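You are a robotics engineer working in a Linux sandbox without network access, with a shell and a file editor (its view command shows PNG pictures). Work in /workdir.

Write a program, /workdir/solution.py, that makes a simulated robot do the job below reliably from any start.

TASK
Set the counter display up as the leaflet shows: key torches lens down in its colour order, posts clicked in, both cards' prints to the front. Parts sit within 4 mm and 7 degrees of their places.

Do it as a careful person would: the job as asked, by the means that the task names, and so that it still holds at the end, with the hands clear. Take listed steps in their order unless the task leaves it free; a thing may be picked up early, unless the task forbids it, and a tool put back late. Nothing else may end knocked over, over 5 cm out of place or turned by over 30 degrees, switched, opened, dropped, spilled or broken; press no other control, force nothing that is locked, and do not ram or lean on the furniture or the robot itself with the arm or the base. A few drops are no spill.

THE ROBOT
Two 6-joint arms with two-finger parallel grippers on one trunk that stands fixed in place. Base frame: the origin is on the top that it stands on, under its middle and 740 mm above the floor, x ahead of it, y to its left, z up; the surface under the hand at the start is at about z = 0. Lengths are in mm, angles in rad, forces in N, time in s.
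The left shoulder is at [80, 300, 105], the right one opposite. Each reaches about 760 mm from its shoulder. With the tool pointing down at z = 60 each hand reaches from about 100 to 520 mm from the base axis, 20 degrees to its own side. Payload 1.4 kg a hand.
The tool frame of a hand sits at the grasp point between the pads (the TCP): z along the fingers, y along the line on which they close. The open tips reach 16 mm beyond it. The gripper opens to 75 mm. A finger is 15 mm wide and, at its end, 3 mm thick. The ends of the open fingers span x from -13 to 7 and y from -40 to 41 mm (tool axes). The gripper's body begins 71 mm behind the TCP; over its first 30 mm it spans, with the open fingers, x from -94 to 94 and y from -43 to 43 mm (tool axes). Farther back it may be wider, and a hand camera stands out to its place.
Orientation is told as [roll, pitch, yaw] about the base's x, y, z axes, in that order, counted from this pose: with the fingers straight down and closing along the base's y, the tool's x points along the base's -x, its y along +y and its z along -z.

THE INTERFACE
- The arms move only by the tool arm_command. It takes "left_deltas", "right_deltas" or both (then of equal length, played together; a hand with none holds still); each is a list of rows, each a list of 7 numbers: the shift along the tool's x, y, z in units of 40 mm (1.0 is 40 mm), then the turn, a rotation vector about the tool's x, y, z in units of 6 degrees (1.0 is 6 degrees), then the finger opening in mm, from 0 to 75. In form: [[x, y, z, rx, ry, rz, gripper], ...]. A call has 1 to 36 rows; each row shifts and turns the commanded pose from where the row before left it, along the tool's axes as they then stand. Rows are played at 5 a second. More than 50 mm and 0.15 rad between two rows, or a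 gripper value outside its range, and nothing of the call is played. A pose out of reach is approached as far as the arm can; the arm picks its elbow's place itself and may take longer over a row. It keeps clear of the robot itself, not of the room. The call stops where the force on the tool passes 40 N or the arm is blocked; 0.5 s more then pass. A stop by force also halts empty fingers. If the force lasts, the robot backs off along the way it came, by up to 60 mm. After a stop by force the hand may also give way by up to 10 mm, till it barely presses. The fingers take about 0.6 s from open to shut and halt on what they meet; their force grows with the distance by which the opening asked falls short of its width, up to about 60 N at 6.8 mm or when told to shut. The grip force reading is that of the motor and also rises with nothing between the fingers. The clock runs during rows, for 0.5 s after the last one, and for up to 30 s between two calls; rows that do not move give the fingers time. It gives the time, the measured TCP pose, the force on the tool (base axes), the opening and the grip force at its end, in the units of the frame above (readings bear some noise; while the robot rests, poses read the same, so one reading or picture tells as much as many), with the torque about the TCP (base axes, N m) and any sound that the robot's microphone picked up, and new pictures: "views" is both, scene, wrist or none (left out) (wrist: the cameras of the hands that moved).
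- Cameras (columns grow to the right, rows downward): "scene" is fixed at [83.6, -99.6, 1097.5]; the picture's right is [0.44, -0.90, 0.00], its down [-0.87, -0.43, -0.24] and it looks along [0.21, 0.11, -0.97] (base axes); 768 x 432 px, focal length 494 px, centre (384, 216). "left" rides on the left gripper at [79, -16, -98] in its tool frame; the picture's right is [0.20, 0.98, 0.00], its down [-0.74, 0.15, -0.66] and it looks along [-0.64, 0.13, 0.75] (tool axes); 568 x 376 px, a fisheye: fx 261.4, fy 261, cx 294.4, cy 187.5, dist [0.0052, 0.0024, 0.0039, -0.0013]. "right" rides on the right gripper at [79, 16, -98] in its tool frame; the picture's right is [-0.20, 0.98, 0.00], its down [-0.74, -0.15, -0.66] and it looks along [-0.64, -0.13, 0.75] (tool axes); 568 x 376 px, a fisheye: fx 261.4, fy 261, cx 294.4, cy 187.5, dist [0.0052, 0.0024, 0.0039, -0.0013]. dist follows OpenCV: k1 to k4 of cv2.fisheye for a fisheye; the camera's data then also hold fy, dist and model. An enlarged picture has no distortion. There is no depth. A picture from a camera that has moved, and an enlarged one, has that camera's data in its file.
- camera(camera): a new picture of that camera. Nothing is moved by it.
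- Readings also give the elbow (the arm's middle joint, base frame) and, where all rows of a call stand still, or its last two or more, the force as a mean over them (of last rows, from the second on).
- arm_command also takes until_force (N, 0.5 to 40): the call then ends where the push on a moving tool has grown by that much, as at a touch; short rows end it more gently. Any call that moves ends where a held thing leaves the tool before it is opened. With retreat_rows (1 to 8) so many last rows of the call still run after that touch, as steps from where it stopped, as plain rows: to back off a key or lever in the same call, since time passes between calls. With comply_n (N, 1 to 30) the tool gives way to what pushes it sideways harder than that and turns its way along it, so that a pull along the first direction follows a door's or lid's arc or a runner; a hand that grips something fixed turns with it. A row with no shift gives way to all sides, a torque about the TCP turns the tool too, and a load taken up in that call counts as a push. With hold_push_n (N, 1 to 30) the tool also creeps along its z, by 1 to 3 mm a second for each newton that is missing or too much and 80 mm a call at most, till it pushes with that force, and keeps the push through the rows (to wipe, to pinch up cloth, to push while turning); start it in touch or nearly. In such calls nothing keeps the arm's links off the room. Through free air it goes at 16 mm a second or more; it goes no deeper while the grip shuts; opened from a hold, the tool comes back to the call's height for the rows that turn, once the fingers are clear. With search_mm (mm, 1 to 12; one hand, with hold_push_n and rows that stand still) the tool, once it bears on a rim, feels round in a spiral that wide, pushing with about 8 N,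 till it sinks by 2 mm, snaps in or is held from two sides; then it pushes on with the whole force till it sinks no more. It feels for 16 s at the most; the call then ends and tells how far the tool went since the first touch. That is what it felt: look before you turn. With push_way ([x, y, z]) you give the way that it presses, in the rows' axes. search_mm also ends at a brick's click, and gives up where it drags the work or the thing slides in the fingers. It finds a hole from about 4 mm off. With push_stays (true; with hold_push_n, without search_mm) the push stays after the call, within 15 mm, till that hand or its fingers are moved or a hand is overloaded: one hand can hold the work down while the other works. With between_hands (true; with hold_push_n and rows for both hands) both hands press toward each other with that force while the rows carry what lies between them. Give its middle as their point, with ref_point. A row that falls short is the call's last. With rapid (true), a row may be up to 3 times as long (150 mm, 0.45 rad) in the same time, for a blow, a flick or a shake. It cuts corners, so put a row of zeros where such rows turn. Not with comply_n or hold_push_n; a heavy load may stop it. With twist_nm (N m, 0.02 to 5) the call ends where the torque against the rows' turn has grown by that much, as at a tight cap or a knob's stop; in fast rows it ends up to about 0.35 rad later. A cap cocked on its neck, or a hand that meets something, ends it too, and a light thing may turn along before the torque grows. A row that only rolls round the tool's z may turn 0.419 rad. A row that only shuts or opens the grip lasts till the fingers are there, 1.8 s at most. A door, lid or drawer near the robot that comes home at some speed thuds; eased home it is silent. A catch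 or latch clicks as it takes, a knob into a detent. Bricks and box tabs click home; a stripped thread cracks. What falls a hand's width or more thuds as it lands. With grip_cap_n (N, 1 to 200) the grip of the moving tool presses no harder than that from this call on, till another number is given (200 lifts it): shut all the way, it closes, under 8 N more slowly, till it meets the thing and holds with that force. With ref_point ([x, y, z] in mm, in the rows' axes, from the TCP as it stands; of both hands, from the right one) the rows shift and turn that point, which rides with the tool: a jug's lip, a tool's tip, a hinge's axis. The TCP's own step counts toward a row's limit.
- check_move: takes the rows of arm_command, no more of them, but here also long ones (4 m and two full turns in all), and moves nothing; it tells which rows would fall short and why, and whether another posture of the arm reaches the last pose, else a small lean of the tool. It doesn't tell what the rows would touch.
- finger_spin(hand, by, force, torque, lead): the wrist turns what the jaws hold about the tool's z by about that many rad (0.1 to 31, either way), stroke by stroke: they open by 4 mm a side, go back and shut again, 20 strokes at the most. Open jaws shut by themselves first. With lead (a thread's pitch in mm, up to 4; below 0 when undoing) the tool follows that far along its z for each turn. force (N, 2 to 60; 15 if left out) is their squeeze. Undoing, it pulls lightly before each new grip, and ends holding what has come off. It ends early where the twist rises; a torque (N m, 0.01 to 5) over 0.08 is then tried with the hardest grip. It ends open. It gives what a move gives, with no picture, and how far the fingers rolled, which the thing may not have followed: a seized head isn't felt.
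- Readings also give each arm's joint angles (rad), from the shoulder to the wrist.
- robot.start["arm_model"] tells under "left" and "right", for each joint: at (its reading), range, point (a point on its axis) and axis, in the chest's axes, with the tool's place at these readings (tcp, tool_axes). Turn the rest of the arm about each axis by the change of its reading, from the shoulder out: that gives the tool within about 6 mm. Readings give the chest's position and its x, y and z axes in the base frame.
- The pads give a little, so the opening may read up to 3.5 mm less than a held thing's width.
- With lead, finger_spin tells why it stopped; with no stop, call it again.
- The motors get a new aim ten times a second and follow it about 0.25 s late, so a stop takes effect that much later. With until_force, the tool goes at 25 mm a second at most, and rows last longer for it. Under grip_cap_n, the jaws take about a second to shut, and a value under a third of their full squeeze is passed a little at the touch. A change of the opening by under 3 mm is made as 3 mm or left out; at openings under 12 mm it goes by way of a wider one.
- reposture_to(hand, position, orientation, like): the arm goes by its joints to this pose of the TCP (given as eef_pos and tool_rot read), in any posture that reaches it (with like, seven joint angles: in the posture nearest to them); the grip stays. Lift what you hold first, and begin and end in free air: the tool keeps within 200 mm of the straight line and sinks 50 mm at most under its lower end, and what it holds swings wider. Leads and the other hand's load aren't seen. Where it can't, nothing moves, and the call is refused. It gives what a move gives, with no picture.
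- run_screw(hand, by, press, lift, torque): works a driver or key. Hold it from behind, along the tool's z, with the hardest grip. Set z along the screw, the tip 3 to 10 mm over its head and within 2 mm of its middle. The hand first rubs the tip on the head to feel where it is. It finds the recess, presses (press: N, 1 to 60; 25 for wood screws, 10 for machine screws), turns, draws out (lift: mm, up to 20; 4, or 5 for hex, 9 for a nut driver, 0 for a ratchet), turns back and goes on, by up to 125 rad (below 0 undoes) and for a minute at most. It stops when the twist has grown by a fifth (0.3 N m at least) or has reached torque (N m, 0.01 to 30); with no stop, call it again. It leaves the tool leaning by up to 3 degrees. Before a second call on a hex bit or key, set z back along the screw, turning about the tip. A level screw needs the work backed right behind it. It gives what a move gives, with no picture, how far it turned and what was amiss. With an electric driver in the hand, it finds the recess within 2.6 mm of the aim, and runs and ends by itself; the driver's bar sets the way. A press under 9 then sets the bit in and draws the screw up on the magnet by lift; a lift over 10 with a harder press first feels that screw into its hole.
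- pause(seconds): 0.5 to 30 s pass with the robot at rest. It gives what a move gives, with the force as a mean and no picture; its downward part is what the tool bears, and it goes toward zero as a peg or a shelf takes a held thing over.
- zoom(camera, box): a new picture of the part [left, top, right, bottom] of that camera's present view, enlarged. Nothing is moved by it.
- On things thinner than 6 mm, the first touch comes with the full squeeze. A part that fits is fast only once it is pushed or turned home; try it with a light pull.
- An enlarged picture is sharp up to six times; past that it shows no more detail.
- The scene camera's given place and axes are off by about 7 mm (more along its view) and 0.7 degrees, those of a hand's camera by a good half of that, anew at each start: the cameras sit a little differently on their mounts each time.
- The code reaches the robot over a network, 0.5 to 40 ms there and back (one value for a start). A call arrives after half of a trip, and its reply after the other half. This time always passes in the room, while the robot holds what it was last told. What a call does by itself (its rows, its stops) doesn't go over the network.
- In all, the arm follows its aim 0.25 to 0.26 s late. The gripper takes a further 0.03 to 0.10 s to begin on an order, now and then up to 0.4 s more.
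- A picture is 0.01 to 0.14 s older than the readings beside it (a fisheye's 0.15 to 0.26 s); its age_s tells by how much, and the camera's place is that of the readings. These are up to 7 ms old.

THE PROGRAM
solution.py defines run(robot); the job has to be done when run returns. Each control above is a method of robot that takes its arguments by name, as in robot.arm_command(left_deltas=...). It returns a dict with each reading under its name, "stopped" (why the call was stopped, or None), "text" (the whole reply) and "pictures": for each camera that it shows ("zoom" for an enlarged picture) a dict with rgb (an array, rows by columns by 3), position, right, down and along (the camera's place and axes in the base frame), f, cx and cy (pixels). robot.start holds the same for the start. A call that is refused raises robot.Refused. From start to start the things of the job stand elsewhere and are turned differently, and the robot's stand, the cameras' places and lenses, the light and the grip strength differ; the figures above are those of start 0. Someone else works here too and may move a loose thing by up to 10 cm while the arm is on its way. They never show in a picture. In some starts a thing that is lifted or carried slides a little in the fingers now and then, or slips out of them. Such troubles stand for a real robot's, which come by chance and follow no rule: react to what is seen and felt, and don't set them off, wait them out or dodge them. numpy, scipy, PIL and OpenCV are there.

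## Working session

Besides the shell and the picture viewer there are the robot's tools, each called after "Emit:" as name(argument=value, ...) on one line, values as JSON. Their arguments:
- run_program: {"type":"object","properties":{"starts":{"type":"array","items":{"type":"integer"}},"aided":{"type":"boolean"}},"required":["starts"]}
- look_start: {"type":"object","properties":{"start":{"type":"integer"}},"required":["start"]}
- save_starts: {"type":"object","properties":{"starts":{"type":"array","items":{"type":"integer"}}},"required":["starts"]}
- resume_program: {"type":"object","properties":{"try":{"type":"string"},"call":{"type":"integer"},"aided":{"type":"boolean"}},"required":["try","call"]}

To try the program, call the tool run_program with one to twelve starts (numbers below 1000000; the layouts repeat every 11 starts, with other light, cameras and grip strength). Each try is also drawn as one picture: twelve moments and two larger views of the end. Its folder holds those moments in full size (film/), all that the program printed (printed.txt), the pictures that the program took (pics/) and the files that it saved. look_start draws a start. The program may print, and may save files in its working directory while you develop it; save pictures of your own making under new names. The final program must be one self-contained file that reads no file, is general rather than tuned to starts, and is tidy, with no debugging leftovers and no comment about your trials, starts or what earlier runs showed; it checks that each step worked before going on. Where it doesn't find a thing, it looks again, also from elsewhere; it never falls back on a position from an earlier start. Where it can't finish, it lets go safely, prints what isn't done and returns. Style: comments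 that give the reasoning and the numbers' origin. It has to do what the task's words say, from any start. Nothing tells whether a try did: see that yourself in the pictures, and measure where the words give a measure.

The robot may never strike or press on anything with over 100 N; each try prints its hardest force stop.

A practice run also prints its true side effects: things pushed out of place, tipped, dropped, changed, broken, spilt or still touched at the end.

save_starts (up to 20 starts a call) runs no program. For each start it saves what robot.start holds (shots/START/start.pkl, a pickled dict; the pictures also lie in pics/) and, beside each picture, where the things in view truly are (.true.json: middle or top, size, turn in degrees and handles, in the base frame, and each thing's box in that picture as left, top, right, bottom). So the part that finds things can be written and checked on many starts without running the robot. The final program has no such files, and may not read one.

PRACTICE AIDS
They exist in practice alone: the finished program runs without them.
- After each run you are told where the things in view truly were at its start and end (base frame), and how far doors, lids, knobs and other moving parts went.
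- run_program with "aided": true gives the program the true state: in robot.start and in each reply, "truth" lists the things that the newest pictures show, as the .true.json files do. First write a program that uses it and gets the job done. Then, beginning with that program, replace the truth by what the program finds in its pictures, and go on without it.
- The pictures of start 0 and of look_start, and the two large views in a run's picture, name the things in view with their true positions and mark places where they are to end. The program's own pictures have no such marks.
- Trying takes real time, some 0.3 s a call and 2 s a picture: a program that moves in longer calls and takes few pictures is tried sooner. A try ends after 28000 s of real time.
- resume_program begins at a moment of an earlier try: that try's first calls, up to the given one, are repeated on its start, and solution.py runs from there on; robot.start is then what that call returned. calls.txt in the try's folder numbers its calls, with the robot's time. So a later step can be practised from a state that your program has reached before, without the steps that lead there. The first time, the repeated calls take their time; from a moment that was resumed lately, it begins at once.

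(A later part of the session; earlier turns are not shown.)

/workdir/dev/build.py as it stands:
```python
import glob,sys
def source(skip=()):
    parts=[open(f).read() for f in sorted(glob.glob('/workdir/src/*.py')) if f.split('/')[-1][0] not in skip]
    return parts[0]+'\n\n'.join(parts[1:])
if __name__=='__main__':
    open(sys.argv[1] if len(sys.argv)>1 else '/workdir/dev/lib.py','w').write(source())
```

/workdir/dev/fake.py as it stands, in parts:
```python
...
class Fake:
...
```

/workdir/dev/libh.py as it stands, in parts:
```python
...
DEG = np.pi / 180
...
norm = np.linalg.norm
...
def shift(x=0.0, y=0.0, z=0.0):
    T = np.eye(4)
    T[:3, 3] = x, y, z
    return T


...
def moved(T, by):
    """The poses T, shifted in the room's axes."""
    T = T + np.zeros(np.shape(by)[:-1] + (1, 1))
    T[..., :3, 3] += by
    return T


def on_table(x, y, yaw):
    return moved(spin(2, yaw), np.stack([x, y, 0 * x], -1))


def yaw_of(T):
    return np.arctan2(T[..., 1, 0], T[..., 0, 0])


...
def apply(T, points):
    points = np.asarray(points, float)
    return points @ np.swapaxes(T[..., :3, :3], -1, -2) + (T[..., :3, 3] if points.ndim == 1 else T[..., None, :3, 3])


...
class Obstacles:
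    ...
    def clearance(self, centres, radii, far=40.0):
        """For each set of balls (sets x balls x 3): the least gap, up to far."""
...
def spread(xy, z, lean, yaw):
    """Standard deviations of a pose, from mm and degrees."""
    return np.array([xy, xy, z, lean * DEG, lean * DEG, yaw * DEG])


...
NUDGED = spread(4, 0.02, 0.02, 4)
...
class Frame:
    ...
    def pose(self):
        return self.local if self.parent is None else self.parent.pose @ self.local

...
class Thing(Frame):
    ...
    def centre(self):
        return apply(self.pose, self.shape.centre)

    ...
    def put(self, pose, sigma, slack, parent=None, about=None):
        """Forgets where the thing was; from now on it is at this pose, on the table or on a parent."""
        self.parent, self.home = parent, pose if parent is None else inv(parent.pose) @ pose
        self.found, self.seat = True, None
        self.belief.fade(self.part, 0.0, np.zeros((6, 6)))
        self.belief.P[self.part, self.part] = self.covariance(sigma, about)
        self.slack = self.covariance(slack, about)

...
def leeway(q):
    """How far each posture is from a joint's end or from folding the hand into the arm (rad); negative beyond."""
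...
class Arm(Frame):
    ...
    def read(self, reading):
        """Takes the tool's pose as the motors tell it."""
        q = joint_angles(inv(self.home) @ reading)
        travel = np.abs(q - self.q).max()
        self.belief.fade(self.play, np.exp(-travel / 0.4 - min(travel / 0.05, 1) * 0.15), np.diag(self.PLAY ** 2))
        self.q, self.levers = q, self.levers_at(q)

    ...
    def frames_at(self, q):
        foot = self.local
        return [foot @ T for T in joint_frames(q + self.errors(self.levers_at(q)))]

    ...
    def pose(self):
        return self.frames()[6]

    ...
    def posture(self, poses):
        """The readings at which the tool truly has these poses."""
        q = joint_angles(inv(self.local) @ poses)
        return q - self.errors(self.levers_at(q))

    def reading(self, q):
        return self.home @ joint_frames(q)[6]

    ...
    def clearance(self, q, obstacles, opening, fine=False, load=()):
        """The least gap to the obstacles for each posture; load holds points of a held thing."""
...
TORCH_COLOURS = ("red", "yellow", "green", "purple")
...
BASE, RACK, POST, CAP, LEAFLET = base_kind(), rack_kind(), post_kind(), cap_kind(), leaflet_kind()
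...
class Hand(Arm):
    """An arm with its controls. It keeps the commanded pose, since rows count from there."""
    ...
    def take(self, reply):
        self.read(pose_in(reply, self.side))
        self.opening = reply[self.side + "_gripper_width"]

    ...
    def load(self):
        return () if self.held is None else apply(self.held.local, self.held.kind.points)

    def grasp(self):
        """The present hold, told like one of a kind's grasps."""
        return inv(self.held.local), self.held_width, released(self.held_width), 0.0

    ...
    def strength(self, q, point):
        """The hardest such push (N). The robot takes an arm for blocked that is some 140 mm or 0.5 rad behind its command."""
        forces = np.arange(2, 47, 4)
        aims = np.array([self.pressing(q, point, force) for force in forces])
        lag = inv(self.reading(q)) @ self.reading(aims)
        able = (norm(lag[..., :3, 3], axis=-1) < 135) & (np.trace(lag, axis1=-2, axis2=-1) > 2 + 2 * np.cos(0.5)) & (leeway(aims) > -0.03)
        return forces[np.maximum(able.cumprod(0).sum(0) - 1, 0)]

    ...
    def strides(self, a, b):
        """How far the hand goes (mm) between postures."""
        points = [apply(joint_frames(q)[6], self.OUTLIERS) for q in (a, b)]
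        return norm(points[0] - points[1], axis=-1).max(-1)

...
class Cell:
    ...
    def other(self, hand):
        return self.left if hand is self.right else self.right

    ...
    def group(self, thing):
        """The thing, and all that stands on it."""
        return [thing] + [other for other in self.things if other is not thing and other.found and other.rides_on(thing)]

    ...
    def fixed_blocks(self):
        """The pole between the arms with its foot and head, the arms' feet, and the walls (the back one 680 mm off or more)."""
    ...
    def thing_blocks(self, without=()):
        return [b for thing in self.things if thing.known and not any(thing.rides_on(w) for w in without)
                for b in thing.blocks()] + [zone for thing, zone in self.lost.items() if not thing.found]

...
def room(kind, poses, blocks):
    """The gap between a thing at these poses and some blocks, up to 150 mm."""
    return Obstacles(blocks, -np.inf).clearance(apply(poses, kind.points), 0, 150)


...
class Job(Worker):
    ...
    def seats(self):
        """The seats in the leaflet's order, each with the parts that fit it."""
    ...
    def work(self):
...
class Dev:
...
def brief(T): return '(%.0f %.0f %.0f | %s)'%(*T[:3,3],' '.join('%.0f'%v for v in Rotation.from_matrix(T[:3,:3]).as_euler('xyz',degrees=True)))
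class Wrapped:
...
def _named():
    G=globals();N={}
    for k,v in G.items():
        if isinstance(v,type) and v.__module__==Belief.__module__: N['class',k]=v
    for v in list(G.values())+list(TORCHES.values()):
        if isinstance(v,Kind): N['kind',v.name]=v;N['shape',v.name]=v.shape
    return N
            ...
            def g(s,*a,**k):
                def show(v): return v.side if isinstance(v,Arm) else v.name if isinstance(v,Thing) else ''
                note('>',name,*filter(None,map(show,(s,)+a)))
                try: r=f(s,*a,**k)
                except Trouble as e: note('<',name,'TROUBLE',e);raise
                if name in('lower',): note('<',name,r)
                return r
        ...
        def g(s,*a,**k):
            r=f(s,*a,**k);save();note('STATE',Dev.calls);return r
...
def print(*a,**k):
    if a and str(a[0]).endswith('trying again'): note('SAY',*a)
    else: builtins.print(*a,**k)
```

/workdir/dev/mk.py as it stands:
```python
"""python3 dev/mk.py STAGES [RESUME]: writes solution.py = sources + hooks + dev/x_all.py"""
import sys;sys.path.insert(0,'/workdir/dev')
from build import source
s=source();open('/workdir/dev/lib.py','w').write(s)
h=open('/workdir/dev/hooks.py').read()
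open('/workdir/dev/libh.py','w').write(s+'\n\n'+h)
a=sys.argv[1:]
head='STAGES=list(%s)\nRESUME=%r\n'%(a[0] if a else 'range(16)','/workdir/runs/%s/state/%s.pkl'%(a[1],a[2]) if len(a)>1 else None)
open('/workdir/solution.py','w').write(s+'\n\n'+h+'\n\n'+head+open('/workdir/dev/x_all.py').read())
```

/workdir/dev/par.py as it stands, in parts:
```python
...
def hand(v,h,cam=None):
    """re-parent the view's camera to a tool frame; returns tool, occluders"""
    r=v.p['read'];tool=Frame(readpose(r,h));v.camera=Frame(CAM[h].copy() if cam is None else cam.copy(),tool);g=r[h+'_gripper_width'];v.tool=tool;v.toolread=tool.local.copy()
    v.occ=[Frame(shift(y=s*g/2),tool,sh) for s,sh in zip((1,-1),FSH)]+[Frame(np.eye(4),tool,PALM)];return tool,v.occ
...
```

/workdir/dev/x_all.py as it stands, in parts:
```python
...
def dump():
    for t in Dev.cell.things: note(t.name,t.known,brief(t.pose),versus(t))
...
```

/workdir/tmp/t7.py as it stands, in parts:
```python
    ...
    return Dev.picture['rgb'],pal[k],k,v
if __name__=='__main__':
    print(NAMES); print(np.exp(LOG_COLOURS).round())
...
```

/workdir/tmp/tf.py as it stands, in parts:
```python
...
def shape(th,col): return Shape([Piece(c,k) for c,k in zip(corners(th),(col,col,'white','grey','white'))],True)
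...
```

```bash
cd /workdir && cat > dev/sim.py <<'E'
"""python3 dev/sim.py SEED...: the whole plan on made-up layouts, with perfect sight and a kinematic robot"""
import sys,os;sys.path.insert(0,'/workdir/dev')
import libh as L
from libh import *
from fake import Fake
os.makedirs('/workdir/tmp/sim',exist_ok=True);os.chdir('/workdir/tmp/sim')
L.save=lambda *a:None
class Rob(Fake):
    def arm_command(s,**k):
        r=Fake.arm_command(s,**k)
        for side,h in s.job.hands.items():
            if s.g[side]==0: r[side+'_gripper_width']=s.width[side]
        return r
class Sim(Job):
    def view(s,hand,points): return None
    def follow(s,view,things,least=0): return True
    def search(s,things,hands_first=False):
        for t in things: t.found=True
    def grip(s,hand,thing,grasp):
        s.robot.width[hand.side]=grasp[1]-0.7;Job.grip(s,hand,thing,grasp)
    def press_home(s,hand,seat):
        seat.clicked=True;s.strengths.append(int(hand.strength(hand.q,hand.held.centre)))
    def tell_ends(s,t): return False
def layout(seed):
    r=np.random.default_rng(seed);rob=Rob(0,L);rob.width={};c=Sim(rob);rob.job=c;c.strengths=[];Dev.cell=c;s=spread(.3,.02,.02,.3)
    for h in c.hands.values():
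        h.read(h.reading(h.rest));h.aim=h.reading(h.rest);rob.T[h.side]=h.aim
        c.belief.x[h.zeros]=r.normal(size=6)*np.array([.4,.4,.4,1.5,1.5,1.5])*DEG;c.belief.x[h.part][:3]=r.normal(size=3)*(4,2,2)
    y0=r.choice([0,0,190,r.uniform(0,520)]);c.far_left=2000;c.side_wall=-2000
    c.leaflet.put(on_table(r.uniform(485,555),y0+r.uniform(-170,0),r.uniform(-98,-81)*DEG),s,NUDGED)
    feet=np.array([(60,300,0),(60,-300,0)])
    def drop(t,xs,ys,yaws,gap=18,far=585):
        rest=t.kind.rests[r.integers(2) if t.shape.smooth else 0];cen=apply(rest,t.shape.centre)
        for _ in range(3000):
            p=np.array([r.uniform(*xs),y0+r.uniform(*ys),0]);pose=on_table(*p[:2],r.uniform(*yaws)*DEG)@shift(*-cen[:2])@rest
            d=norm(feet-p,axis=1).min()
            if 100<d<far and p[1]>-570 and room(t.kind,pose[None],c.fixed_blocks()+c.thing_blocks())[0]>gap:
                t.put(pose,s,NUDGED);return
        raise SystemError('no room')
    drop(c.base,(180,390),(-300,-245),(-180,180))
    drop(c.rack,(390,590),(-600,-410),(-118,-60),25)
    for t in c.torches: drop(t,(120,490),(-150,180),(-50,25),22)
    for t in (c.tall_step,c.low_step): drop(t,(25,605),(-660,-290),(-180,180),20)
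    for t in c.caps: drop(t,(100,575),(-370,250),(-180,180),22)
    loose=[t for t in c.things if t.parent is None]
    c.side_wall=min([-440]+[t.centre[1]-(310 if t.kind is RACK else 180) for t in loose])
    c.far_left=max(c.leaflet.centre[1]+420,max(t.centre[1] for t in loose)+130)
    c.order=list(r.permutation(2*list(TORCH_COLOURS)));c.places=c.seats()
    c.survey=c.read_leaflet=lambda:None
    return c
def short(t): return '%s(%.0f,%.0f,%.0f)'%(t.name[:4],*t.centre[:2],yaw_of(t.pose)/DEG)
if __name__=='__main__':
  for seed in map(int,sys.argv[1:]):
    Dev.log=open('%d.log'%seed,'w');Dev.t0=time.time()
    try: c=layout(seed)
    except SystemError: continue
    head=' '.join(short(t) for t in [c.leaflet,c.base,c.rack,c.low_step,c.tall_step]+c.caps);res='ok'
    try: c.work()
    except Trouble as e:
        res='FAIL %s'%e
    except Exception: res='CRASH '+traceback.format_exc()
    log=open('%d.log'%seed).read().split('\n');says=[l.split('SAY ')[1][:-14] for l in log if 'SAY' in l]
    costs=[float(l.split('cost ')[1].split()[0]) for l in log if ' PLAN ' in l]
    from collections import Counter
    builtins.print(seed,res,'%.0fs'%(time.time()-Dev.t0),head,'-> base',short(c.base)[4:],'steps',len(costs),'worst %.0f'%max(costs+[0]),c.strengths,dict(Counter(says)) or '',flush=True)
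E
python3 dev/mk.py; (OMP_NUM_THREADS=1 timeout 560 python3 dev/sim.py 1 > tmp/sim1.txt 2>&1 &); OMP_NUM_THREADS=1 timeout 560 python3 dev/sim.py 2 > tmp/sim2.txt 2>&1; sleep 5; cat tmp/sim1.txt tmp/sim2.txt; tail -3 tmp/sim/1.log | cut -c1-200
```

```text
1 ok 91s leaf(616,68,-90) base(386,-57,81) rack(498,-357,-109) low (308,-391,-132) tall(223,-269,-109) cap(502,-103,84) cap(189,63,-97) -> base (287,-102,11) steps 42 worst 16 [42, 34] 
2 ok 147s leaf(587,-73,-83) base(343,-283,153) rack(484,-468,-112) low (249,-495,110) tall(32,-550,-176) cap(293,234,38) cap(197,-210,-12) -> base (365,-257,-139) steps 42 worst 10 [30, 38] 
[0 c0 90s] DONE cap miss 0.0 0.0 
[0 c0 90s] DONE cap miss 0.0 0.0 
[0 c0 90s] DONE price card miss 0.0 0.0 
```

```bash
cd /workdir && (OMP_NUM_THREADS=1 python3 dev/sim.py $(seq 3 2 61) > tmp/sim1.txt 2>&1 & OMP_NUM_THREADS=1 python3 dev/sim.py $(seq 4 2 62) > tmp/sim2.txt 2>&1; wait)
```

```text
Still running in the background as job /tmp/bash_jobs.1000/e8fc340f4962 (pid 14054).
```

```bash
cd /workdir && cat tmp/sim1.txt tmp/sim2.txt | sort -n | sed 's/ leaf.*-> / -> /' | cut -c1-260
```

```text
3 ok 105s -> base (179,-18,-94) steps 44 worst 16 [26, 46] 
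4 ok 68s -> base (344,-212,5) steps 41 worst 11 [46, 22] 
5 ok 128s -> base (276,-85,-113) steps 44 worst 16 [30, 42] {'no free way for the right arm': 2}
6 ok 139s -> base (204,-7,-94) steps 44 worst 59 [26, 42] 
7 ok 94s -> base (328,-323,-25) steps 40 worst 8 [46, 38] 
8 ok 55s -> base (336,-216,-8) steps 40 worst 7 [42, 30] 
9 ok 136s -> base (284,-124,-115) steps 43 worst 16 [34, 42] {'no free way for the right arm': 1}
10 ok 76s -> base (357,-315,-30) steps 40 worst 6 [30, 30] 
11 ok 215s -> base (239,-53,-102) steps 43 worst 15 [34, 42] {'no free way for the right arm': 2}
12 ok 158s -> base (369,-189,-134) steps 44 worst 16 [30, 42] 
13 ok 46s -> base (332,-189,-6) steps 40 worst 8 [42, 26] 
14 ok 233s -> base (239,92,158) steps 40 worst 10 [30, 30] 
15 ok 47s -> base (326,-235,-12) steps 40 worst 6 [42, 34] 
16 ok 92s -> base (311,154,-58) steps 40 worst 8 [30, 30] 
17 ok 81s -> base (331,-205,-3) steps 42 worst 13 [46, 22] 
18 ok 46s -> base (306,-268,-21) steps 40 worst 7 [42, 22] 
19 ok 89s -> base (332,-223,-6) steps 42 worst 11 [46, 34] 
20 ok 52s -> base (300,-87,12) steps 40 worst 10 [42, 22] 
21 ok 47s -> base (337,-204,-3) steps 40 worst 6 [46, 30] 
22 ok 71s -> base (249,-71,19) steps 41 worst 59 [30, 42] 
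23 ok 72s -> base (333,-217,-8) steps 43 worst 19 [42, 30] 
24 ok 90s -> base (362,-317,-30) steps 44 worst 11 [30, 26] 
25 ok 97s -> base (300,-163,-6) steps 44 worst 16 [38, 34] 
26 ok 74s -> base (335,-239,-12) steps 42 worst 10 [42, 34] 
28 ok 81s -> base (239,-26,39) steps 40 worst 11 [46, 22] 
```

```bash
cd /workdir && python3 - <<'E'
import glob,re
from collections import Counter
C=Counter();out=[]
for f in sorted(glob.glob('runs/04[0-9]_*/log.txt')+glob.glob('runs/03[5-9]_*/log.txt')):
    L=open(f).read().split('\n');row=[]
    for i,l in enumerate(L):
        if '> press_home' in l:
            seq=[];heard=False
            for m in L[i+1:i+14]:
                if 'heard' in m: heard=True
                if '    press ' in m:
                    v=float(m.split('press ')[1].split()[0])
                    if v>2: seq.append((v,float(re.search(r'F \[(.*?)\]',m).group(1).split(',')[2])))
                if '> let_go' in m: break
            row.append('%s%s'%('%d/%.0f'%seq[-1] if seq else '-','' if heard else 'X'))
            if seq: C[int(seq[-1][0]),heard]+=1
    if any('X' in r for r in row): out.append((f.split('/')[1],row))
print(sorted(C.items()));print(out)
E
```

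```text
[((14, False), 1), ((14, True), 1), ((16, False), 1), ((16, True), 24), ((18, False), 1), ((22, False), 2), ((24, True), 40), ((26, False), 8), ((30, False), 16), ((30, True), 13), ((32, True), 41), ((34, False), 22), ((34, True), 1), ((38, False), 7), ((40, False), 32), ((40, True), 2), ((42, False), 7), ((46, False), 22)]
[('036_start131', ['26/22X', '32/25', '24/20']), ('037_start135', ['32/25', '30/25X', '32/26']), ('041_start23', ['30/26', '22/22X', '32/29']), ('041_start24', ['24/23', '30/28X', '34/31X', '34/31X', '34/31X', '34/30X', '34/30X', '34/31X', '30/29X', '34/30X', '34/30X', '30/26X', '34/30X', '34/31X', '30/29X', '34/30X', '26/25X', '34/32X', '30/27X', '34/31X', '34/30X', '30/26X', '38/33X', '34/30X', '30/28X', '30/27X', '34/29X', '30/27X', '34/29X', '38/34X', '34/29X', '34/29X', '34/31X', '26/24X']), ('041_start25', ['26/24X', '40/34X', '42/37X', '40/34X', '40/34X', '40/35X', '40/33X', '40/32X', '40/34X', '40/31X', '40/33X', '40/35X', '40/34X', '46/37X', '40/34X', '40/35X', '42/35X', '40/31X', '40/34X', '40/34X', '40/32X', '46/38X', '42/36X', '40/34X', '40/35X', '40/32X', '40/35X', '34/28X', '42/34X', '46/37X', '42/37X', '40/34X', '40/32X', '34/28X', '40/33X', '40/34X', '42/37X']), ('041_start30', ['-X', '30/24X', '30/24X', '26/23X', '30/25X', '30/24X', '30/26', '38/30X', '46/37X', '46/35X', '46/36X', '46/34X', '46/37X', '46/37X', '38/30X', '46/35X', '40/31X', '46/38X', '46/37X', '46/38X', '46/38X', '40/32X', '46/37X', '38/31X', '40/33X', '46/36X', '46/37X', '46/37X', '40/33X', '46/38X', '42/33X', '40/32X', '46/37X', '46/37X', '40/32X', '38/31X', '46/37X']), ('041_start31', ['16/14', '26/23X', '40/34X', '38/34X']), ('041_start32', ['16/16X', '24/20', '26/23X', '32/26']), ('047_start2007', ['26/21X', '32/26']), ('047_start2009', ['24/19', '14/12X',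 '24/21']), ('047_start2011', ['24/20', '22/19X', '32/24']), ('048_start186', ['30/26X', '32/27', '16/16']), ('048_start190', ['40/33', '30/23X', '32/26']), ('048_start192', ['32/26', '18/15X', '32/27'])]
```

```bash
cd /workdir; ps aux | grep "dev/sim.py" | grep -v grep | wc -l; cat tmp/sim1.txt tmp/sim2.txt | sort -n | sed 's/ leaf.*-> / -> /' | cut -c1-260 | tail -n +26
```

```text
2
28 ok 81s -> base (239,-26,39) steps 40 worst 11 [46, 22] 
29 ok 58s -> base (389,-280,-11) steps 40 worst 8 [46, 18] 
30 ok 134s -> base (316,-127,-117) steps 43 worst 41 [34, 42] {'no free way for the right arm': 1}
31 ok 87s -> base (318,-127,-112) steps 40 worst 9 [30, 34] 
32 ok 87s -> base (352,-301,-156) steps 40 worst 9 [34, 34] 
33 ok 123s -> base (284,-88,-113) steps 44 worst 16 [30, 42] 
34 ok 61s -> base (371,-199,-6) steps 42 worst 11 [42, 26] 
35 ok 107s -> base (347,-327,-38) steps 41 worst 11 [30, 34] 
36 ok 91s -> base (363,-252,-6) steps 40 worst 9 [46, 30] 
37 ok 60s -> base (302,-266,-11) steps 40 worst 6 [46, 26] 
38 ok 84s -> base (348,-294,-8) steps 44 worst 16 [42, 18] 
39 ok 128s -> base (324,-359,-37) steps 42 worst 11 [34, 30] 
40 ok 148s -> base (291,-175,-123) steps 40 worst 24 [42, 42] 
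42 ok 181s -> base (371,-237,-142) steps 43 worst 16 [30, 42] {'no free way for the right arm': 1}
```

```bash
cd /workdir && for i in $(seq 1 56); do [ -f /tmp/bash_jobs.1000/e8fc340f4962/rc ] && break; sleep 10; done; cat tmp/sim1.txt tmp/sim2.txt | sort -n | sed 's/ leaf.*-> / -> /' | cut -c1-260 | tail -n +39
```

```text
41 ok 180s -> base (291,-83,-113) steps 46 worst 20 [30, 42] 
42 ok 181s -> base (371,-237,-142) steps 43 worst 16 [30, 42] {'no free way for the right arm': 1}
43 ok 96s -> base (368,-308,-156) steps 40 worst 7 [30, 30] 
44 ok 66s -> base (258,-37,22) steps 40 worst 8 [30, 26] 
45 ok 148s -> base (332,-246,-140) steps 43 worst 13 [34, 38] {'no free way for the right arm': 1}
46 ok 129s -> base (332,-320,-32) steps 41 worst 11 [42, 34] 
47 ok 132s -> base (302,-77,30) steps 43 worst 20 [46, 22] 
48 ok 176s -> base (292,-330,-20) steps 42 worst 10 [46, 42] 
49 ok 49s -> base (287,-103,11) steps 40 worst 8 [46, 42] 
```

```bash
cd /workdir && for k in 6 22 30; do grep "^$k " tmp/sim[12].txt | cut -d: -f2- | cut -c1-220; grep " PLAN " tmp/sim/$k.log | awk '{for(i=1;i<=NF;i++) if($i=="cost" && $(i+1)>25) print}' | cut -c1-200; done; for i in $(seq 1 50); do [ -f /tmp/bash_jobs.1000/e8fc340f4962/rc ] && break; sleep 10; done; cat tmp/sim1.txt tmp/sim2.txt | sort -n | sed 's/ leaf.*-> / -> /' | cut -c1-260 | tail -n +48
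```

```text
6 ok 139s leaf(576,248,-85) base(293,32,132) rack(454,-194,-67) low (227,-303,125) tall(545,-32,-21) cap(526,538,-158) cap(350,537,-25) -> base (204,-7,-94) steps 44 worst 59 [26, 42] 
[0 c0 16s] PLAN green torch left take cost 59.4 at (137 358 13 | 101 -75 101) (13 3 31 | -90 0 99)
22 ok 71s leaf(590,43,-97) base(288,-73,-31) rack(535,-330,-113) low (231,-457,-87) tall(315,-322,-41) cap(153,156,-108) cap(263,266,118) -> base (249,-71,19) steps 41 worst 59 [30, 42] 
[0 c0 15s] PLAN green torch right take cost 58.9 at (144 294 13 | 101 75 96) (-11 -5 31 | -90 0 -63)
30 ok 134s leaf(574,113,-96) base(369,-59,-95) rack(454,-375,-95) low (49,-102,12) tall(277,-444,104) cap(211,10,-22) cap(560,-146,-132) -> base (316,-127,-117) steps 43 worst 41 [34, 42] {'no free way for the right arm'
[0 c0 95s] PLAN cap right take cost 40.8 at (560 -146 0 | 0 0 -132) (9 0 16 | 180 45 0)
50 FAIL the red torch could not be brought to its place 295s -> base (193,-279,-92) steps 19 worst 46 [] {'no grasp brings the red torch to its place': 15}
51 ok 103s -> base (282,106,-72) steps 42 worst 17 [46, 22] 
52 ok 85s -> base (353,-312,-29) steps 42 worst 11 [30, 26] 
53 ok 66s -> base (349,-231,-4) steps 42 worst 11 [34, 30] 
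54 ok 91s -> base (357,-334,-31) steps 42 worst 11 [34, 30] 
55 ok 115s -> base (260,-155,13) steps 41 worst 14 [46, 38] 
56 ok 83s -> base (339,-193,-6) steps 40 worst 13 [42, 30] 
57 ok 55s -> base (222,-76,30) steps 42 worst 16 [42, 30] 
58 ok 220s -> base (312,-151,-122) steps 46 worst 14 [34, 42] {'no free way for the right arm': 3}
59 ok 80s -> base (339,-190,-6) steps 42 worst 11 [46, 26] 
60 ok 99s -> base (282,-86,-108) steps 43 worst 59 [34, 42] 
61 ok 279s -> base (170,37,-87) steps 52 worst 17 [42, 42] {'no free way for the right arm': 10}
62 ok 61s -> base (278,-106,15) steps 40 worst 16 [42, 42] 
```

```bash
cd /workdir; for k in 50 60 61; do grep "^$k " tmp/sim[12].txt | cut -d: -f2- | cut -c1-260; grep " PLAN " tmp/sim/$k.log | awk '{for(i=1;i<=NF;i++) if($i=="cost" && $(i+1)>25) print}' | cut -c1-200; done; grep -v glide tmp/sim/50.log | head -50 | cut -c1-150;  grep -v "glide\|STATE" tmp/sim/61.log | grep -B4 SAY | head -60 | cut -c1-150
```

```text
50 FAIL the red torch could not be brought to its place 295s leaf(592,-93,-86) base(193,-279,-92) rack(480,-529,-73) low (117,-539,-159) tall(391,-299,-104) cap(553,186,-64) cap(183,-16,125) -> base (193,-279,-92) steps 19 worst 46 [] {'no grasp brings the red
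[0 c0 28s] PLAN red torch left take cost 45.6 at (264 -25 13 | 101 -75 89) (8 2 10 | 15 -90 0)
[0 c0 42s] PLAN red torch left hand over cost 44.7 at (265 -25 44 | 101 -75 90) 
[0 c0 56s] PLAN red torch right set in cost 40.4 at (376 -25 146 | -40 -43 65) 
60 ok 99s leaf(583,129,-98) base(295,-21,149) rack(505,-362,-114) low (262,-398,163) tall(331,-326,162) cap(319,459,46) cap(480,360,-171) -> base (282,-86,-108) steps 43 worst 59 [34, 42] 
[0 c0 35s] PLAN red torch right take cost 58.6 at (130 267 13 | 101 75 76) (-11 0 48 | 180 60 180)
61 ok 279s leaf(623,427,-95) base(371,215,72) rack(395,-91,-78) low (185,173,109) tall(517,101,-151) cap(235,698,73) cap(135,581,91) -> base (170,37,-87) steps 52 worst 17 [42, 42] {'no free way for the right arm': 10}
[0 c0 3s] PLAN low step right take cost 2.4 at (117 -539 0 | 0 0 -159) (21 -2 28 | -180 12 -150)
[0 c0 3s] > take right low step
[0 c0 3s] > grip right low step
[0 c0 3s] STATE 0
[0 c0 4s] PLAN low step right set in cost 1.7 at (117 -539 33 | 0 0 -158) 
[0 c0 4s] > set_in right
[0 c0 4s] > second_eye right
[0 c0 4s] > lower right
[0 c0 4s] < lower True
[0 c0 4s] > let_go right
[0 c0 4s] STATE 0
[0 c0 4s] DONE low step miss 0.0 0.0 
[0 c0 5s] PLAN tall step right take cost 0.0 at (391 -299 0 | 0 0 -104) (-3 0 30 | 180 12 180)
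[0 c0 5s] > take right tall step
[0 c0 5s] > grip right tall step
[0 c0 5s] STATE 0
[0 c0 5s] PLAN tall step right set in cost 0.0 at (391 -299 31 | 0 0 -104) 
[0 c0 5s] > set_in right
[0 c0 5s] > second_eye right
[0 c0 5s] > lower right
[0 c0 5s] < lower True
[0 c0 5s] > let_go right
[0 c0 5s] STATE 0
[0 c0 5s] DONE tall step miss 0.0 0.0 
[0 c0 6s] DONE low step miss 0.0 0.0 
[0 c0 6s] DONE tall step miss 0.0 0.0 
[0 c0 6s] PLAN green torch left take cost 6.4 at (158 74 13 | 101 75 71) (-7 2 3 | 0 66 -15)
[0 c0 6s] > take left green torch
[0 c0 6s] > grip left green torch
[0 c0 6s] STATE 0
[0 c0 6s] PLAN green torch left hand over cost 4.9 at (158 74 45 | 101 75 71) 
[0 c0 6s] > hand_over left
[0 c0 6s] > grip right green torch
[0 c0 7s] > let_go left
[0 c0 7s] STATE 0
[0 c0 7s] PLAN green torch right set in cost 0.5 at (278 76 168 | 85 31 1) 
[0 c0 7s] > set_in right
[0 c0 7s] > second_eye right
[0 c0 7s] > lower right
[0 c0 7s] < lower True
[0 c0 7s] > let_go right
[0 c0 7s] STATE 0
[0 c0 7s] DONE green torch miss 0.0 0.1 
[0 c0 7s] PLAN yellow torch left take cost 10.4 at (425 -69 13 | 101 -75 60) (7 2 3 | 0 66 -165)
[0 c0 7s] > take left yellow torch
[0 c0 7s] > grip left yellow torch
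[0 c0 8s] STATE 0
[0 c0 8s] PLAN yellow torch left hand over cost 7.6 at (425 -69 42 | 102 -75 59) 
[0 c0 8s] > hand_over left
[0 c0 8s] > grip right yellow torch
[0 c0 19s] > hand_over left
[0 c0 19s] > grip right green torch
[0 c0 23s] < grip TROUBLE no free way for the right arm
[0 c0 23s] < hand_over TROUBLE no free way for the right arm
[0 c0 23s] SAY no free way for the right arm; trying again
--
[0 c0 61s] > grip left red torch
[0 c0 61s] PLAN red torch left hand over cost 5.0 at (445 435 46 | 101 75 65) 
[0 c0 61s] > hand_over left
[0 c0 67s] < hand_over TROUBLE no free way for the right arm
[0 c0 67s] SAY no free way for the right arm; trying again
--
[0 c0 161s] > grip right price card
[0 c0 161s] PLAN price card right set in cost 0.3 at (368 -97 33 | -0 -0 -78) 
[0 c0 161s] > set_in right
[0 c0 173s] < set_in TROUBLE no free way for the right arm
[0 c0 173s] SAY no free way for the right arm; trying again
[0 c0 173s] PLAN price card right set in cost 0.5 at (368 -97 33 | -0 -0 -78) 
[0 c0 173s] > set_in right
[0 c0 187s] < set_in TROUBLE no free way for the right arm
[0 c0 187s] SAY no free way for the right arm; trying again
[0 c0 187s] PLAN price card right set in cost 1.7 at (368 -97 33 | -0 -0 -78) 
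[0 c0 187s] > set_in right
[0 c0 202s] < set_in TROUBLE no free way for the right arm
[0 c0 202s] SAY no free way for the right arm; trying again
[0 c0 202s] PLAN price card right set in cost 1.3 at (368 -97 33 | -0 -0 -78) 
[0 c0 202s] > set_in right
[0 c0 216s] < set_in TROUBLE no free way for the right arm
[0 c0 216s] SAY no free way for the right arm; trying again
[0 c0 216s] PLAN price card right set in cost 1.7 at (368 -97 33 | -0 -0 -78) 
[0 c0 216s] > set_in right
[0 c0 231s] < set_in TROUBLE no free way for the right arm
[0 c0 231s] SAY no free way for the right arm; trying again
[0 c0 231s] PLAN price card right set in cost 0.4 at (368 -97 33 | -0 -0 -78) 
[0 c0 231s] > set_in right
[0 c0 245s] < set_in TROUBLE no free way for the right arm
[0 c0 245s] SAY no free way for the right arm; trying again
[0 c0 245s] PLAN price card right set in cost 1.7 at (368 -97 33 | -0 -0 -78) 
[0 c0 245s] > set_in right
[0 c0 258s] < set_in TROUBLE no free way for the right arm
[0 c0 258s] SAY no free way for the right arm; trying again
[0 c0 258s] PLAN price card right set in cost 2.9 at (368 -97 33 | -0 -0 -78) 
[0 c0 258s] > set_in right
[0 c0 273s] < set_in TROUBLE no free way for the right arm
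[0 c0 273s] SAY no free way for the right arm; trying again
```

```bash
cd /workdir && cat > tmp/rt.py <<'E'
"""collect failed routes"""
import sys;sys.path.insert(0,'/workdir/dev')
from sim import *
import copy,io
_route=Hand.route
def route(s,goal,obstacles,opening,margin=18.0):
    try: return _route(s,goal,obstacles,opening,margin)
    except NoWay:
        ids={id(v):k for k,v in L._named().items()};ids[id(s.cell.robot)]=('robot',)
        class P(pickle.Pickler):
            def persistent_id(s,o): return ids.get(id(o))
        c=s.cell;keep=c.__dict__.pop('survey'),c.__dict__.pop('read_leaflet');c.__class__=Job
        n[0]+=1
        P(open('/workdir/tmp/sim/route_%d_%d.pkl'%(seed,n[0]),'wb')).dump(((c,s.side,goal,obstacles,opening),0,0,None))
        c.__class__=Sim;c.survey,c.read_leaflet=keep
        builtins.print(seed,n[0],[f.name for f in traceback.extract_stack()[-6:-1]],s.q.round(2),goal.round(2),s.clearance(np.array([s.q,goal]),obstacles,opening,load=s.load()).round(1),leeway(np.array([s.q,goal])).round(2),flush=True)
        if n[0]>=4: raise SystemExit
        raise
Hand.route=route
for seed in map(int,sys.argv[1:]):
    n=[0];Dev.log=open('%d.log'%seed,'w');c=layout(seed)
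    try: c.work()
    except (Trouble,SystemExit): pass
E
(OMP_NUM_THREADS=1 timeout 570 python3 tmp/rt.py 61 5 9 > tmp/rt1.txt 2>&1 & OMP_NUM_THREADS=1 timeout 570 python3 tmp/rt.py 58 11 45 > tmp/rt2.txt 2>&1; wait); cat tmp/rt1.txt tmp/rt2.txt
```

```text
61 1 ['hand_over', 'grip', 'g', 'grip', 'travel'] [-0.   -0.65  1.8   1.25  0.    0.  ] [ 1.2  -0.38  2.28  0.19  0.22  1.69] [37.6  8.4] [0.28 0.37]
61 2 ['g', 'hand_over', 'travel', 'make_room', 'travel'] [ 1.46  0.52  1.2   1.32 -0.45 -1.45] [ 0.   -0.65  1.8   1.25  0.    0.  ] [11.8 37.6] [0.21 0.28]
61 3 ['bring', 'g', 'g', 'set_in', 'travel'] [0.6  0.37 1.56 1.11 0.15 1.11] [1.43 0.25 1.62 1.07 0.01 0.13] [-2.5  8.4] [0.42 0.47]
61 4 ['bring', 'g', 'g', 'set_in', 'travel'] [0.6  0.37 1.56 1.11 0.15 1.11] [1.43 0.25 1.62 1.07 0.01 0.13] [-2.5  8.4] [0.42 0.47]
5 1 ['bring', 'g', 'g', 'set_in', 'travel'] [-0.7  -0.08  2.14  1.15  0.17  1.75] [ 0.85  0.18  1.77  1.15 -0.25 -1.27] [-2.7 19.8] [0.31 0.38]
5 2 ['bring', 'g', 'g', 'set_in', 'travel'] [-0.7  -0.08  2.14  1.15  0.17  1.75] [ 0.85  0.18  1.77  1.15 -0.25 -1.27] [-2.7 19.8] [0.31 0.38]
9 1 ['bring', 'g', 'g', 'set_in', 'travel'] [-0.4   0.13  1.94  1.09 -0.27 -1.68] [ 0.72 -0.07  2.05  1.07 -0.26 -1.17] [-3.3 19.8] [0.38 0.46]
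58 1 ['move', 'g', 'g', 'lay_down', 'travel'] [0.38 0.17 1.89 1.1  0.02 0.51] [-0.28  0.71  1.1   1.35  0.02  1.66] [-2.3  0. ] [0.44 0.18]
58 2 ['move', 'g', 'g', 'lay_down', 'travel'] [ 0.22 -0.17  2.25  0.73  0.25  0.54] [-0.45  0.7   1.1   1.3   0.44  1.45] [-2.8  0. ] [0.4  0.23]
58 3 ['move', 'g', 'g', 'lay_down', 'travel'] [ 0.29 -0.01  2.07  0.91  0.12  0.5 ] [-0.36  0.66  1.17  1.26  0.22  1.21] [-2.9  0. ] [0.45 0.28]
11 1 ['move', 'g', 'g', 'lay_down', 'travel'] [ 1.21 -0.11  2.17  1.05  0.    0.43] [0.12 0.66 1.15 1.29 0.   0.96] [-2.8 -0.1] [0.24 0.24]
11 2 ['bring', 'g', 'g', 'set_in', 'travel'] [0.62 0.46 1.41 1.11 0.13 0.76] [1.17 0.03 1.85 1.06 0.04 0.21] [-2.6 16.6] [0.42 0.46]
45 1 ['bring', 'g', 'g', 'set_in', 'travel'] [-0.85  0.19  1.85  0.93 -0.1  -0.5 ] [0.14 0.06 1.91 1.01 0.12 0.58] [-2.3 19.8] [0.61 0.53]
```

```bash
cd /workdir && cat > tmp/rt2.py <<'E'
import sys;sys.path.insert(0,'/workdir/dev')
from sim import *
def load(n):
    N=L._named();N['robot',]=None
    class U(pickle.Unpickler):
        def persistent_load(s,k): return N[tuple(k)]
    return U(open('/workdir/tmp/sim/route_%s.pkl'%n,'rb')).load()[0]
if __name__=='__main__':
  for n in sys.argv[1:]:
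    c,side,goal,obstacles,opening=load(n);s=c.hands[side];Dev.cell=c
    ends,ld=np.array([s.q,goal]),s.load();at_ends=s.clearance(ends,obstacles,opening,load=ld)
    def spare(q):
        needed = np.min([0.8 * min(gap, 1.25 * gap) - 1 + 0.2 * s.strides(q, end) for gap, end in zip(at_ends, ends)], 0)
        return np.minimum(s.clearance(q, obstacles, opening, load=ld) - np.minimum(needed, 18), leeway(q) - min(leeway(ends).min() - 0.01, 0.03))
    def leg(a,b): return np.linspace(a, b, 3 + int(np.abs(b - a) @ (500, 500, 400, 250, 200, 100) / 20))
    tools=s.frames_at(ends)[6];builtins.print(n,brief(tools[0]),brief(tools[1]),'other',s.cell.other(s).q.round(1),'base',brief(c.base.pose))
    R=[]
    for e,T in zip(ends,tools):
        for way in (Z,-T[:3,2]):
            q=s.posture(np.array([moved(T,way*d) for d in (15,35,60,100,150)]))
            builtins.print('   ',['%.0f/%.2f'%(spare(leg(e,x)).min(),leeway(x)) if np.isfinite(x).all() else 'nan' for x in q])
    ok=0;t0=time.time()
    for k in range(4):
        try: s.route(goal,obstacles,opening);ok+=1
        except NoWay: pass
    builtins.print('   ok',ok,'of 4',round(time.time()-t0))
E
OMP_NUM_THREADS=1 timeout 570 python3 tmp/rt2.py 61_1 61_2 61_3 5_1 9_1 58_1 11_2 45_1
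```

```text
61_1 (244 -296 259 | -179 41 -176) (199 60 202 | -121 -1 -4) other [-0.8 -0.5  2.1  0.9 -0.2 -1.1] base (170 37 0 | 0 0 -87)
    ['0/0.24', '0/0.17', '0/0.08', '-0/-0.09', 'nan']
    ['0/0.23', '0/0.15', '0/0.04', '-0/-0.13', '-0/-0.41']
    ['-9/0.37', '-12/0.37', '-21/0.37', '-32/0.37', '-35/0.37']
    ['-10/0.36', '-28/0.34', '-48/0.32', '-64/0.28', '-66/0.19']
   ok 0 of 4 20
61_2 (130 106 114 | 180 25 -177) (244 -296 259 | -179 41 -176) other [ 0.4  0.4  1.5  1.  -0.3 -1. ] base (170 37 0 | 0 0 -87)
    ['-2/0.15', '-8/0.06', '-23/-0.07', 'nan', 'nan']
    ['-3/0.15', '-15/0.06', '-42/-0.07', '-66/-0.36', 'nan']
    ['0/0.24', '0/0.17', '0/0.08', '-0/-0.09', 'nan']
    ['0/0.23', '0/0.15', '0/0.04', '-0/-0.13', '-0/-0.41']
   ok 1 of 4 22
61_3 (368 -98 77 | 180 10 -78) (107 32 104 | 180 10 -87) other [ 0.5 -0.6  1.8  1.2  0.   0. ] base (170 37 0 | 0 0 -87)
    ['0/0.36', '0/0.29', '0/0.18', '-0/0.00', '-0/-0.29']
    ['0/0.37', '0/0.29', '0/0.19', '-0/0.02', '-0/-0.25']
    ['-6/0.41', '-16/0.33', '-27/0.22', '-31/0.04', '-30/-0.26']
    ['-6/0.41', '-16/0.33', '-26/0.24', '-28/0.07', '-30/-0.17']
   ok 3 of 4 29
5_1 (236 -460 59 | -180 12 -119) (256 -51 82 | 180 12 157) other [ 0.5 -0.6  1.8  1.3 -0.  -0. ] base (276 -85 0 | 0 0 -113)
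    ['0/0.31', '0/0.24', '0/0.14', '-0/-0.02', '-0/-0.22']
    ['0/0.29', '0/0.24', '0/0.14', '-0/-0.02', '-0/-0.23']
    ['0/0.32', '0/0.24', '0/0.14', '-0/-0.02', '-0/-0.26']
    ['0/0.32', '0/0.24', '0/0.14', '-0/-0.02', '-0/-0.26']
   ok 4 of 4 4
9_1 (334 -409 59 | -180 12 62) (244 -131 82 | 180 12 155) other [ 0.5 -0.6  1.8  1.3  0.  -0. ] base (284 -124 0 | 0 0 -115)
    ['0/0.38', '0/0.31', '0/0.21', '0/0.05', '-0/-0.16']
    ['0/0.37', '0/0.30', '0/0.20', '0/0.04', '-0/-0.17']
    ['0/0.40', '0/0.32', '0/0.22', '0/0.06', '-0/-0.14']
    ['0/0.40', '0/0.32', '0/0.22', '0/0.05', '-0/-0.15']
   ok 4 of 4 8
58_1 (320 -223 63 | -180 0 -129) (478 -468 65 | -180 0 -101) other [ 0.5 -0.6  1.8  1.3 -0.  -0. ] base (199 -101 0 | 0 0 124)
    ['0/0.38', '0/0.30', '0/0.20', '0/0.04', '-0/-0.18']
    ['0/0.38', '0/0.30', '0/0.20', '0/0.04', '-0/-0.18']
    ['0/0.12', '0/0.03', '-0/-0.09', 'nan', 'nan']
    ['0/0.12', '0/0.03', '-0/-0.09', 'nan', 'nan']
   ok 2 of 4 19
11_2 (388 -83 77 | 180 10 -102) (177 -42 104 | 180 10 -102) other [ 0.5 -0.7  1.8  1.2  0.   0. ] base (239 -53 0 | 0 0 -102)
    ['0/0.36', '0/0.28', '0/0.18', '-0/-0.02', 'nan']
    ['0/0.37', '0/0.29', '0/0.19', '-0/0.02', '-0/-0.28']
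    ['0/0.42', '0/0.34', '0/0.24', '0/0.07', '-1/-0.16']
    ['0/0.42', '0/0.34', '0/0.24', '0/0.08', '-0/-0.14']
   ok 3 of 4 25
45_1 (271 -539 62 | 180 12 101) (343 -264 84 | -180 12 -140) other [-0.7  0.4  1.4  1.  -0.5 -0. ] base (332 -246 0 | 0 0 -140)
    ['1/0.55', '0/0.47', '0/0.37', '0/0.21', '-0/-0.01']
    ['1/0.55', '0/0.48', '0/0.38', '0/0.23', '-0/0.02']
    ['0/0.47', '0/0.39', '0/0.29', '0/0.13', '-0/-0.09']
    ['0/0.47', '0/0.39', '0/0.30', '0/0.14', '-0/-0.07']
   ok 2 of 4 23
```

```bash
cd /workdir && ls && ls src && wc -l src/*.py && df -h . | tail -1 && diff -rq src keep/src_w18a && echo same
```

```text
dev
keep
log.txt
look
old
pics
runs
shots
solution.py
src
src_w6
src_w7
start0
tmp
_head.py
a_geom.py
b_belief.py
c_arm.py
d_parts.py
e_fit.py
f_find.py
g_hand.py
h_cell.py
i_plan.py
j_skill.py
k_job.py
    12 src/_head.py
   184 src/a_geom.py
   112 src/b_belief.py
   203 src/c_arm.py
   278 src/d_parts.py
   303 src/e_fit.py
   237 src/f_find.py
   256 src/g_hand.py
   333 src/h_cell.py
   197 src/i_plan.py
   466 src/j_skill.py
   224 src/k_job.py
  2805 total
/dev/vda        252G   33G   49G  41% /
same
```

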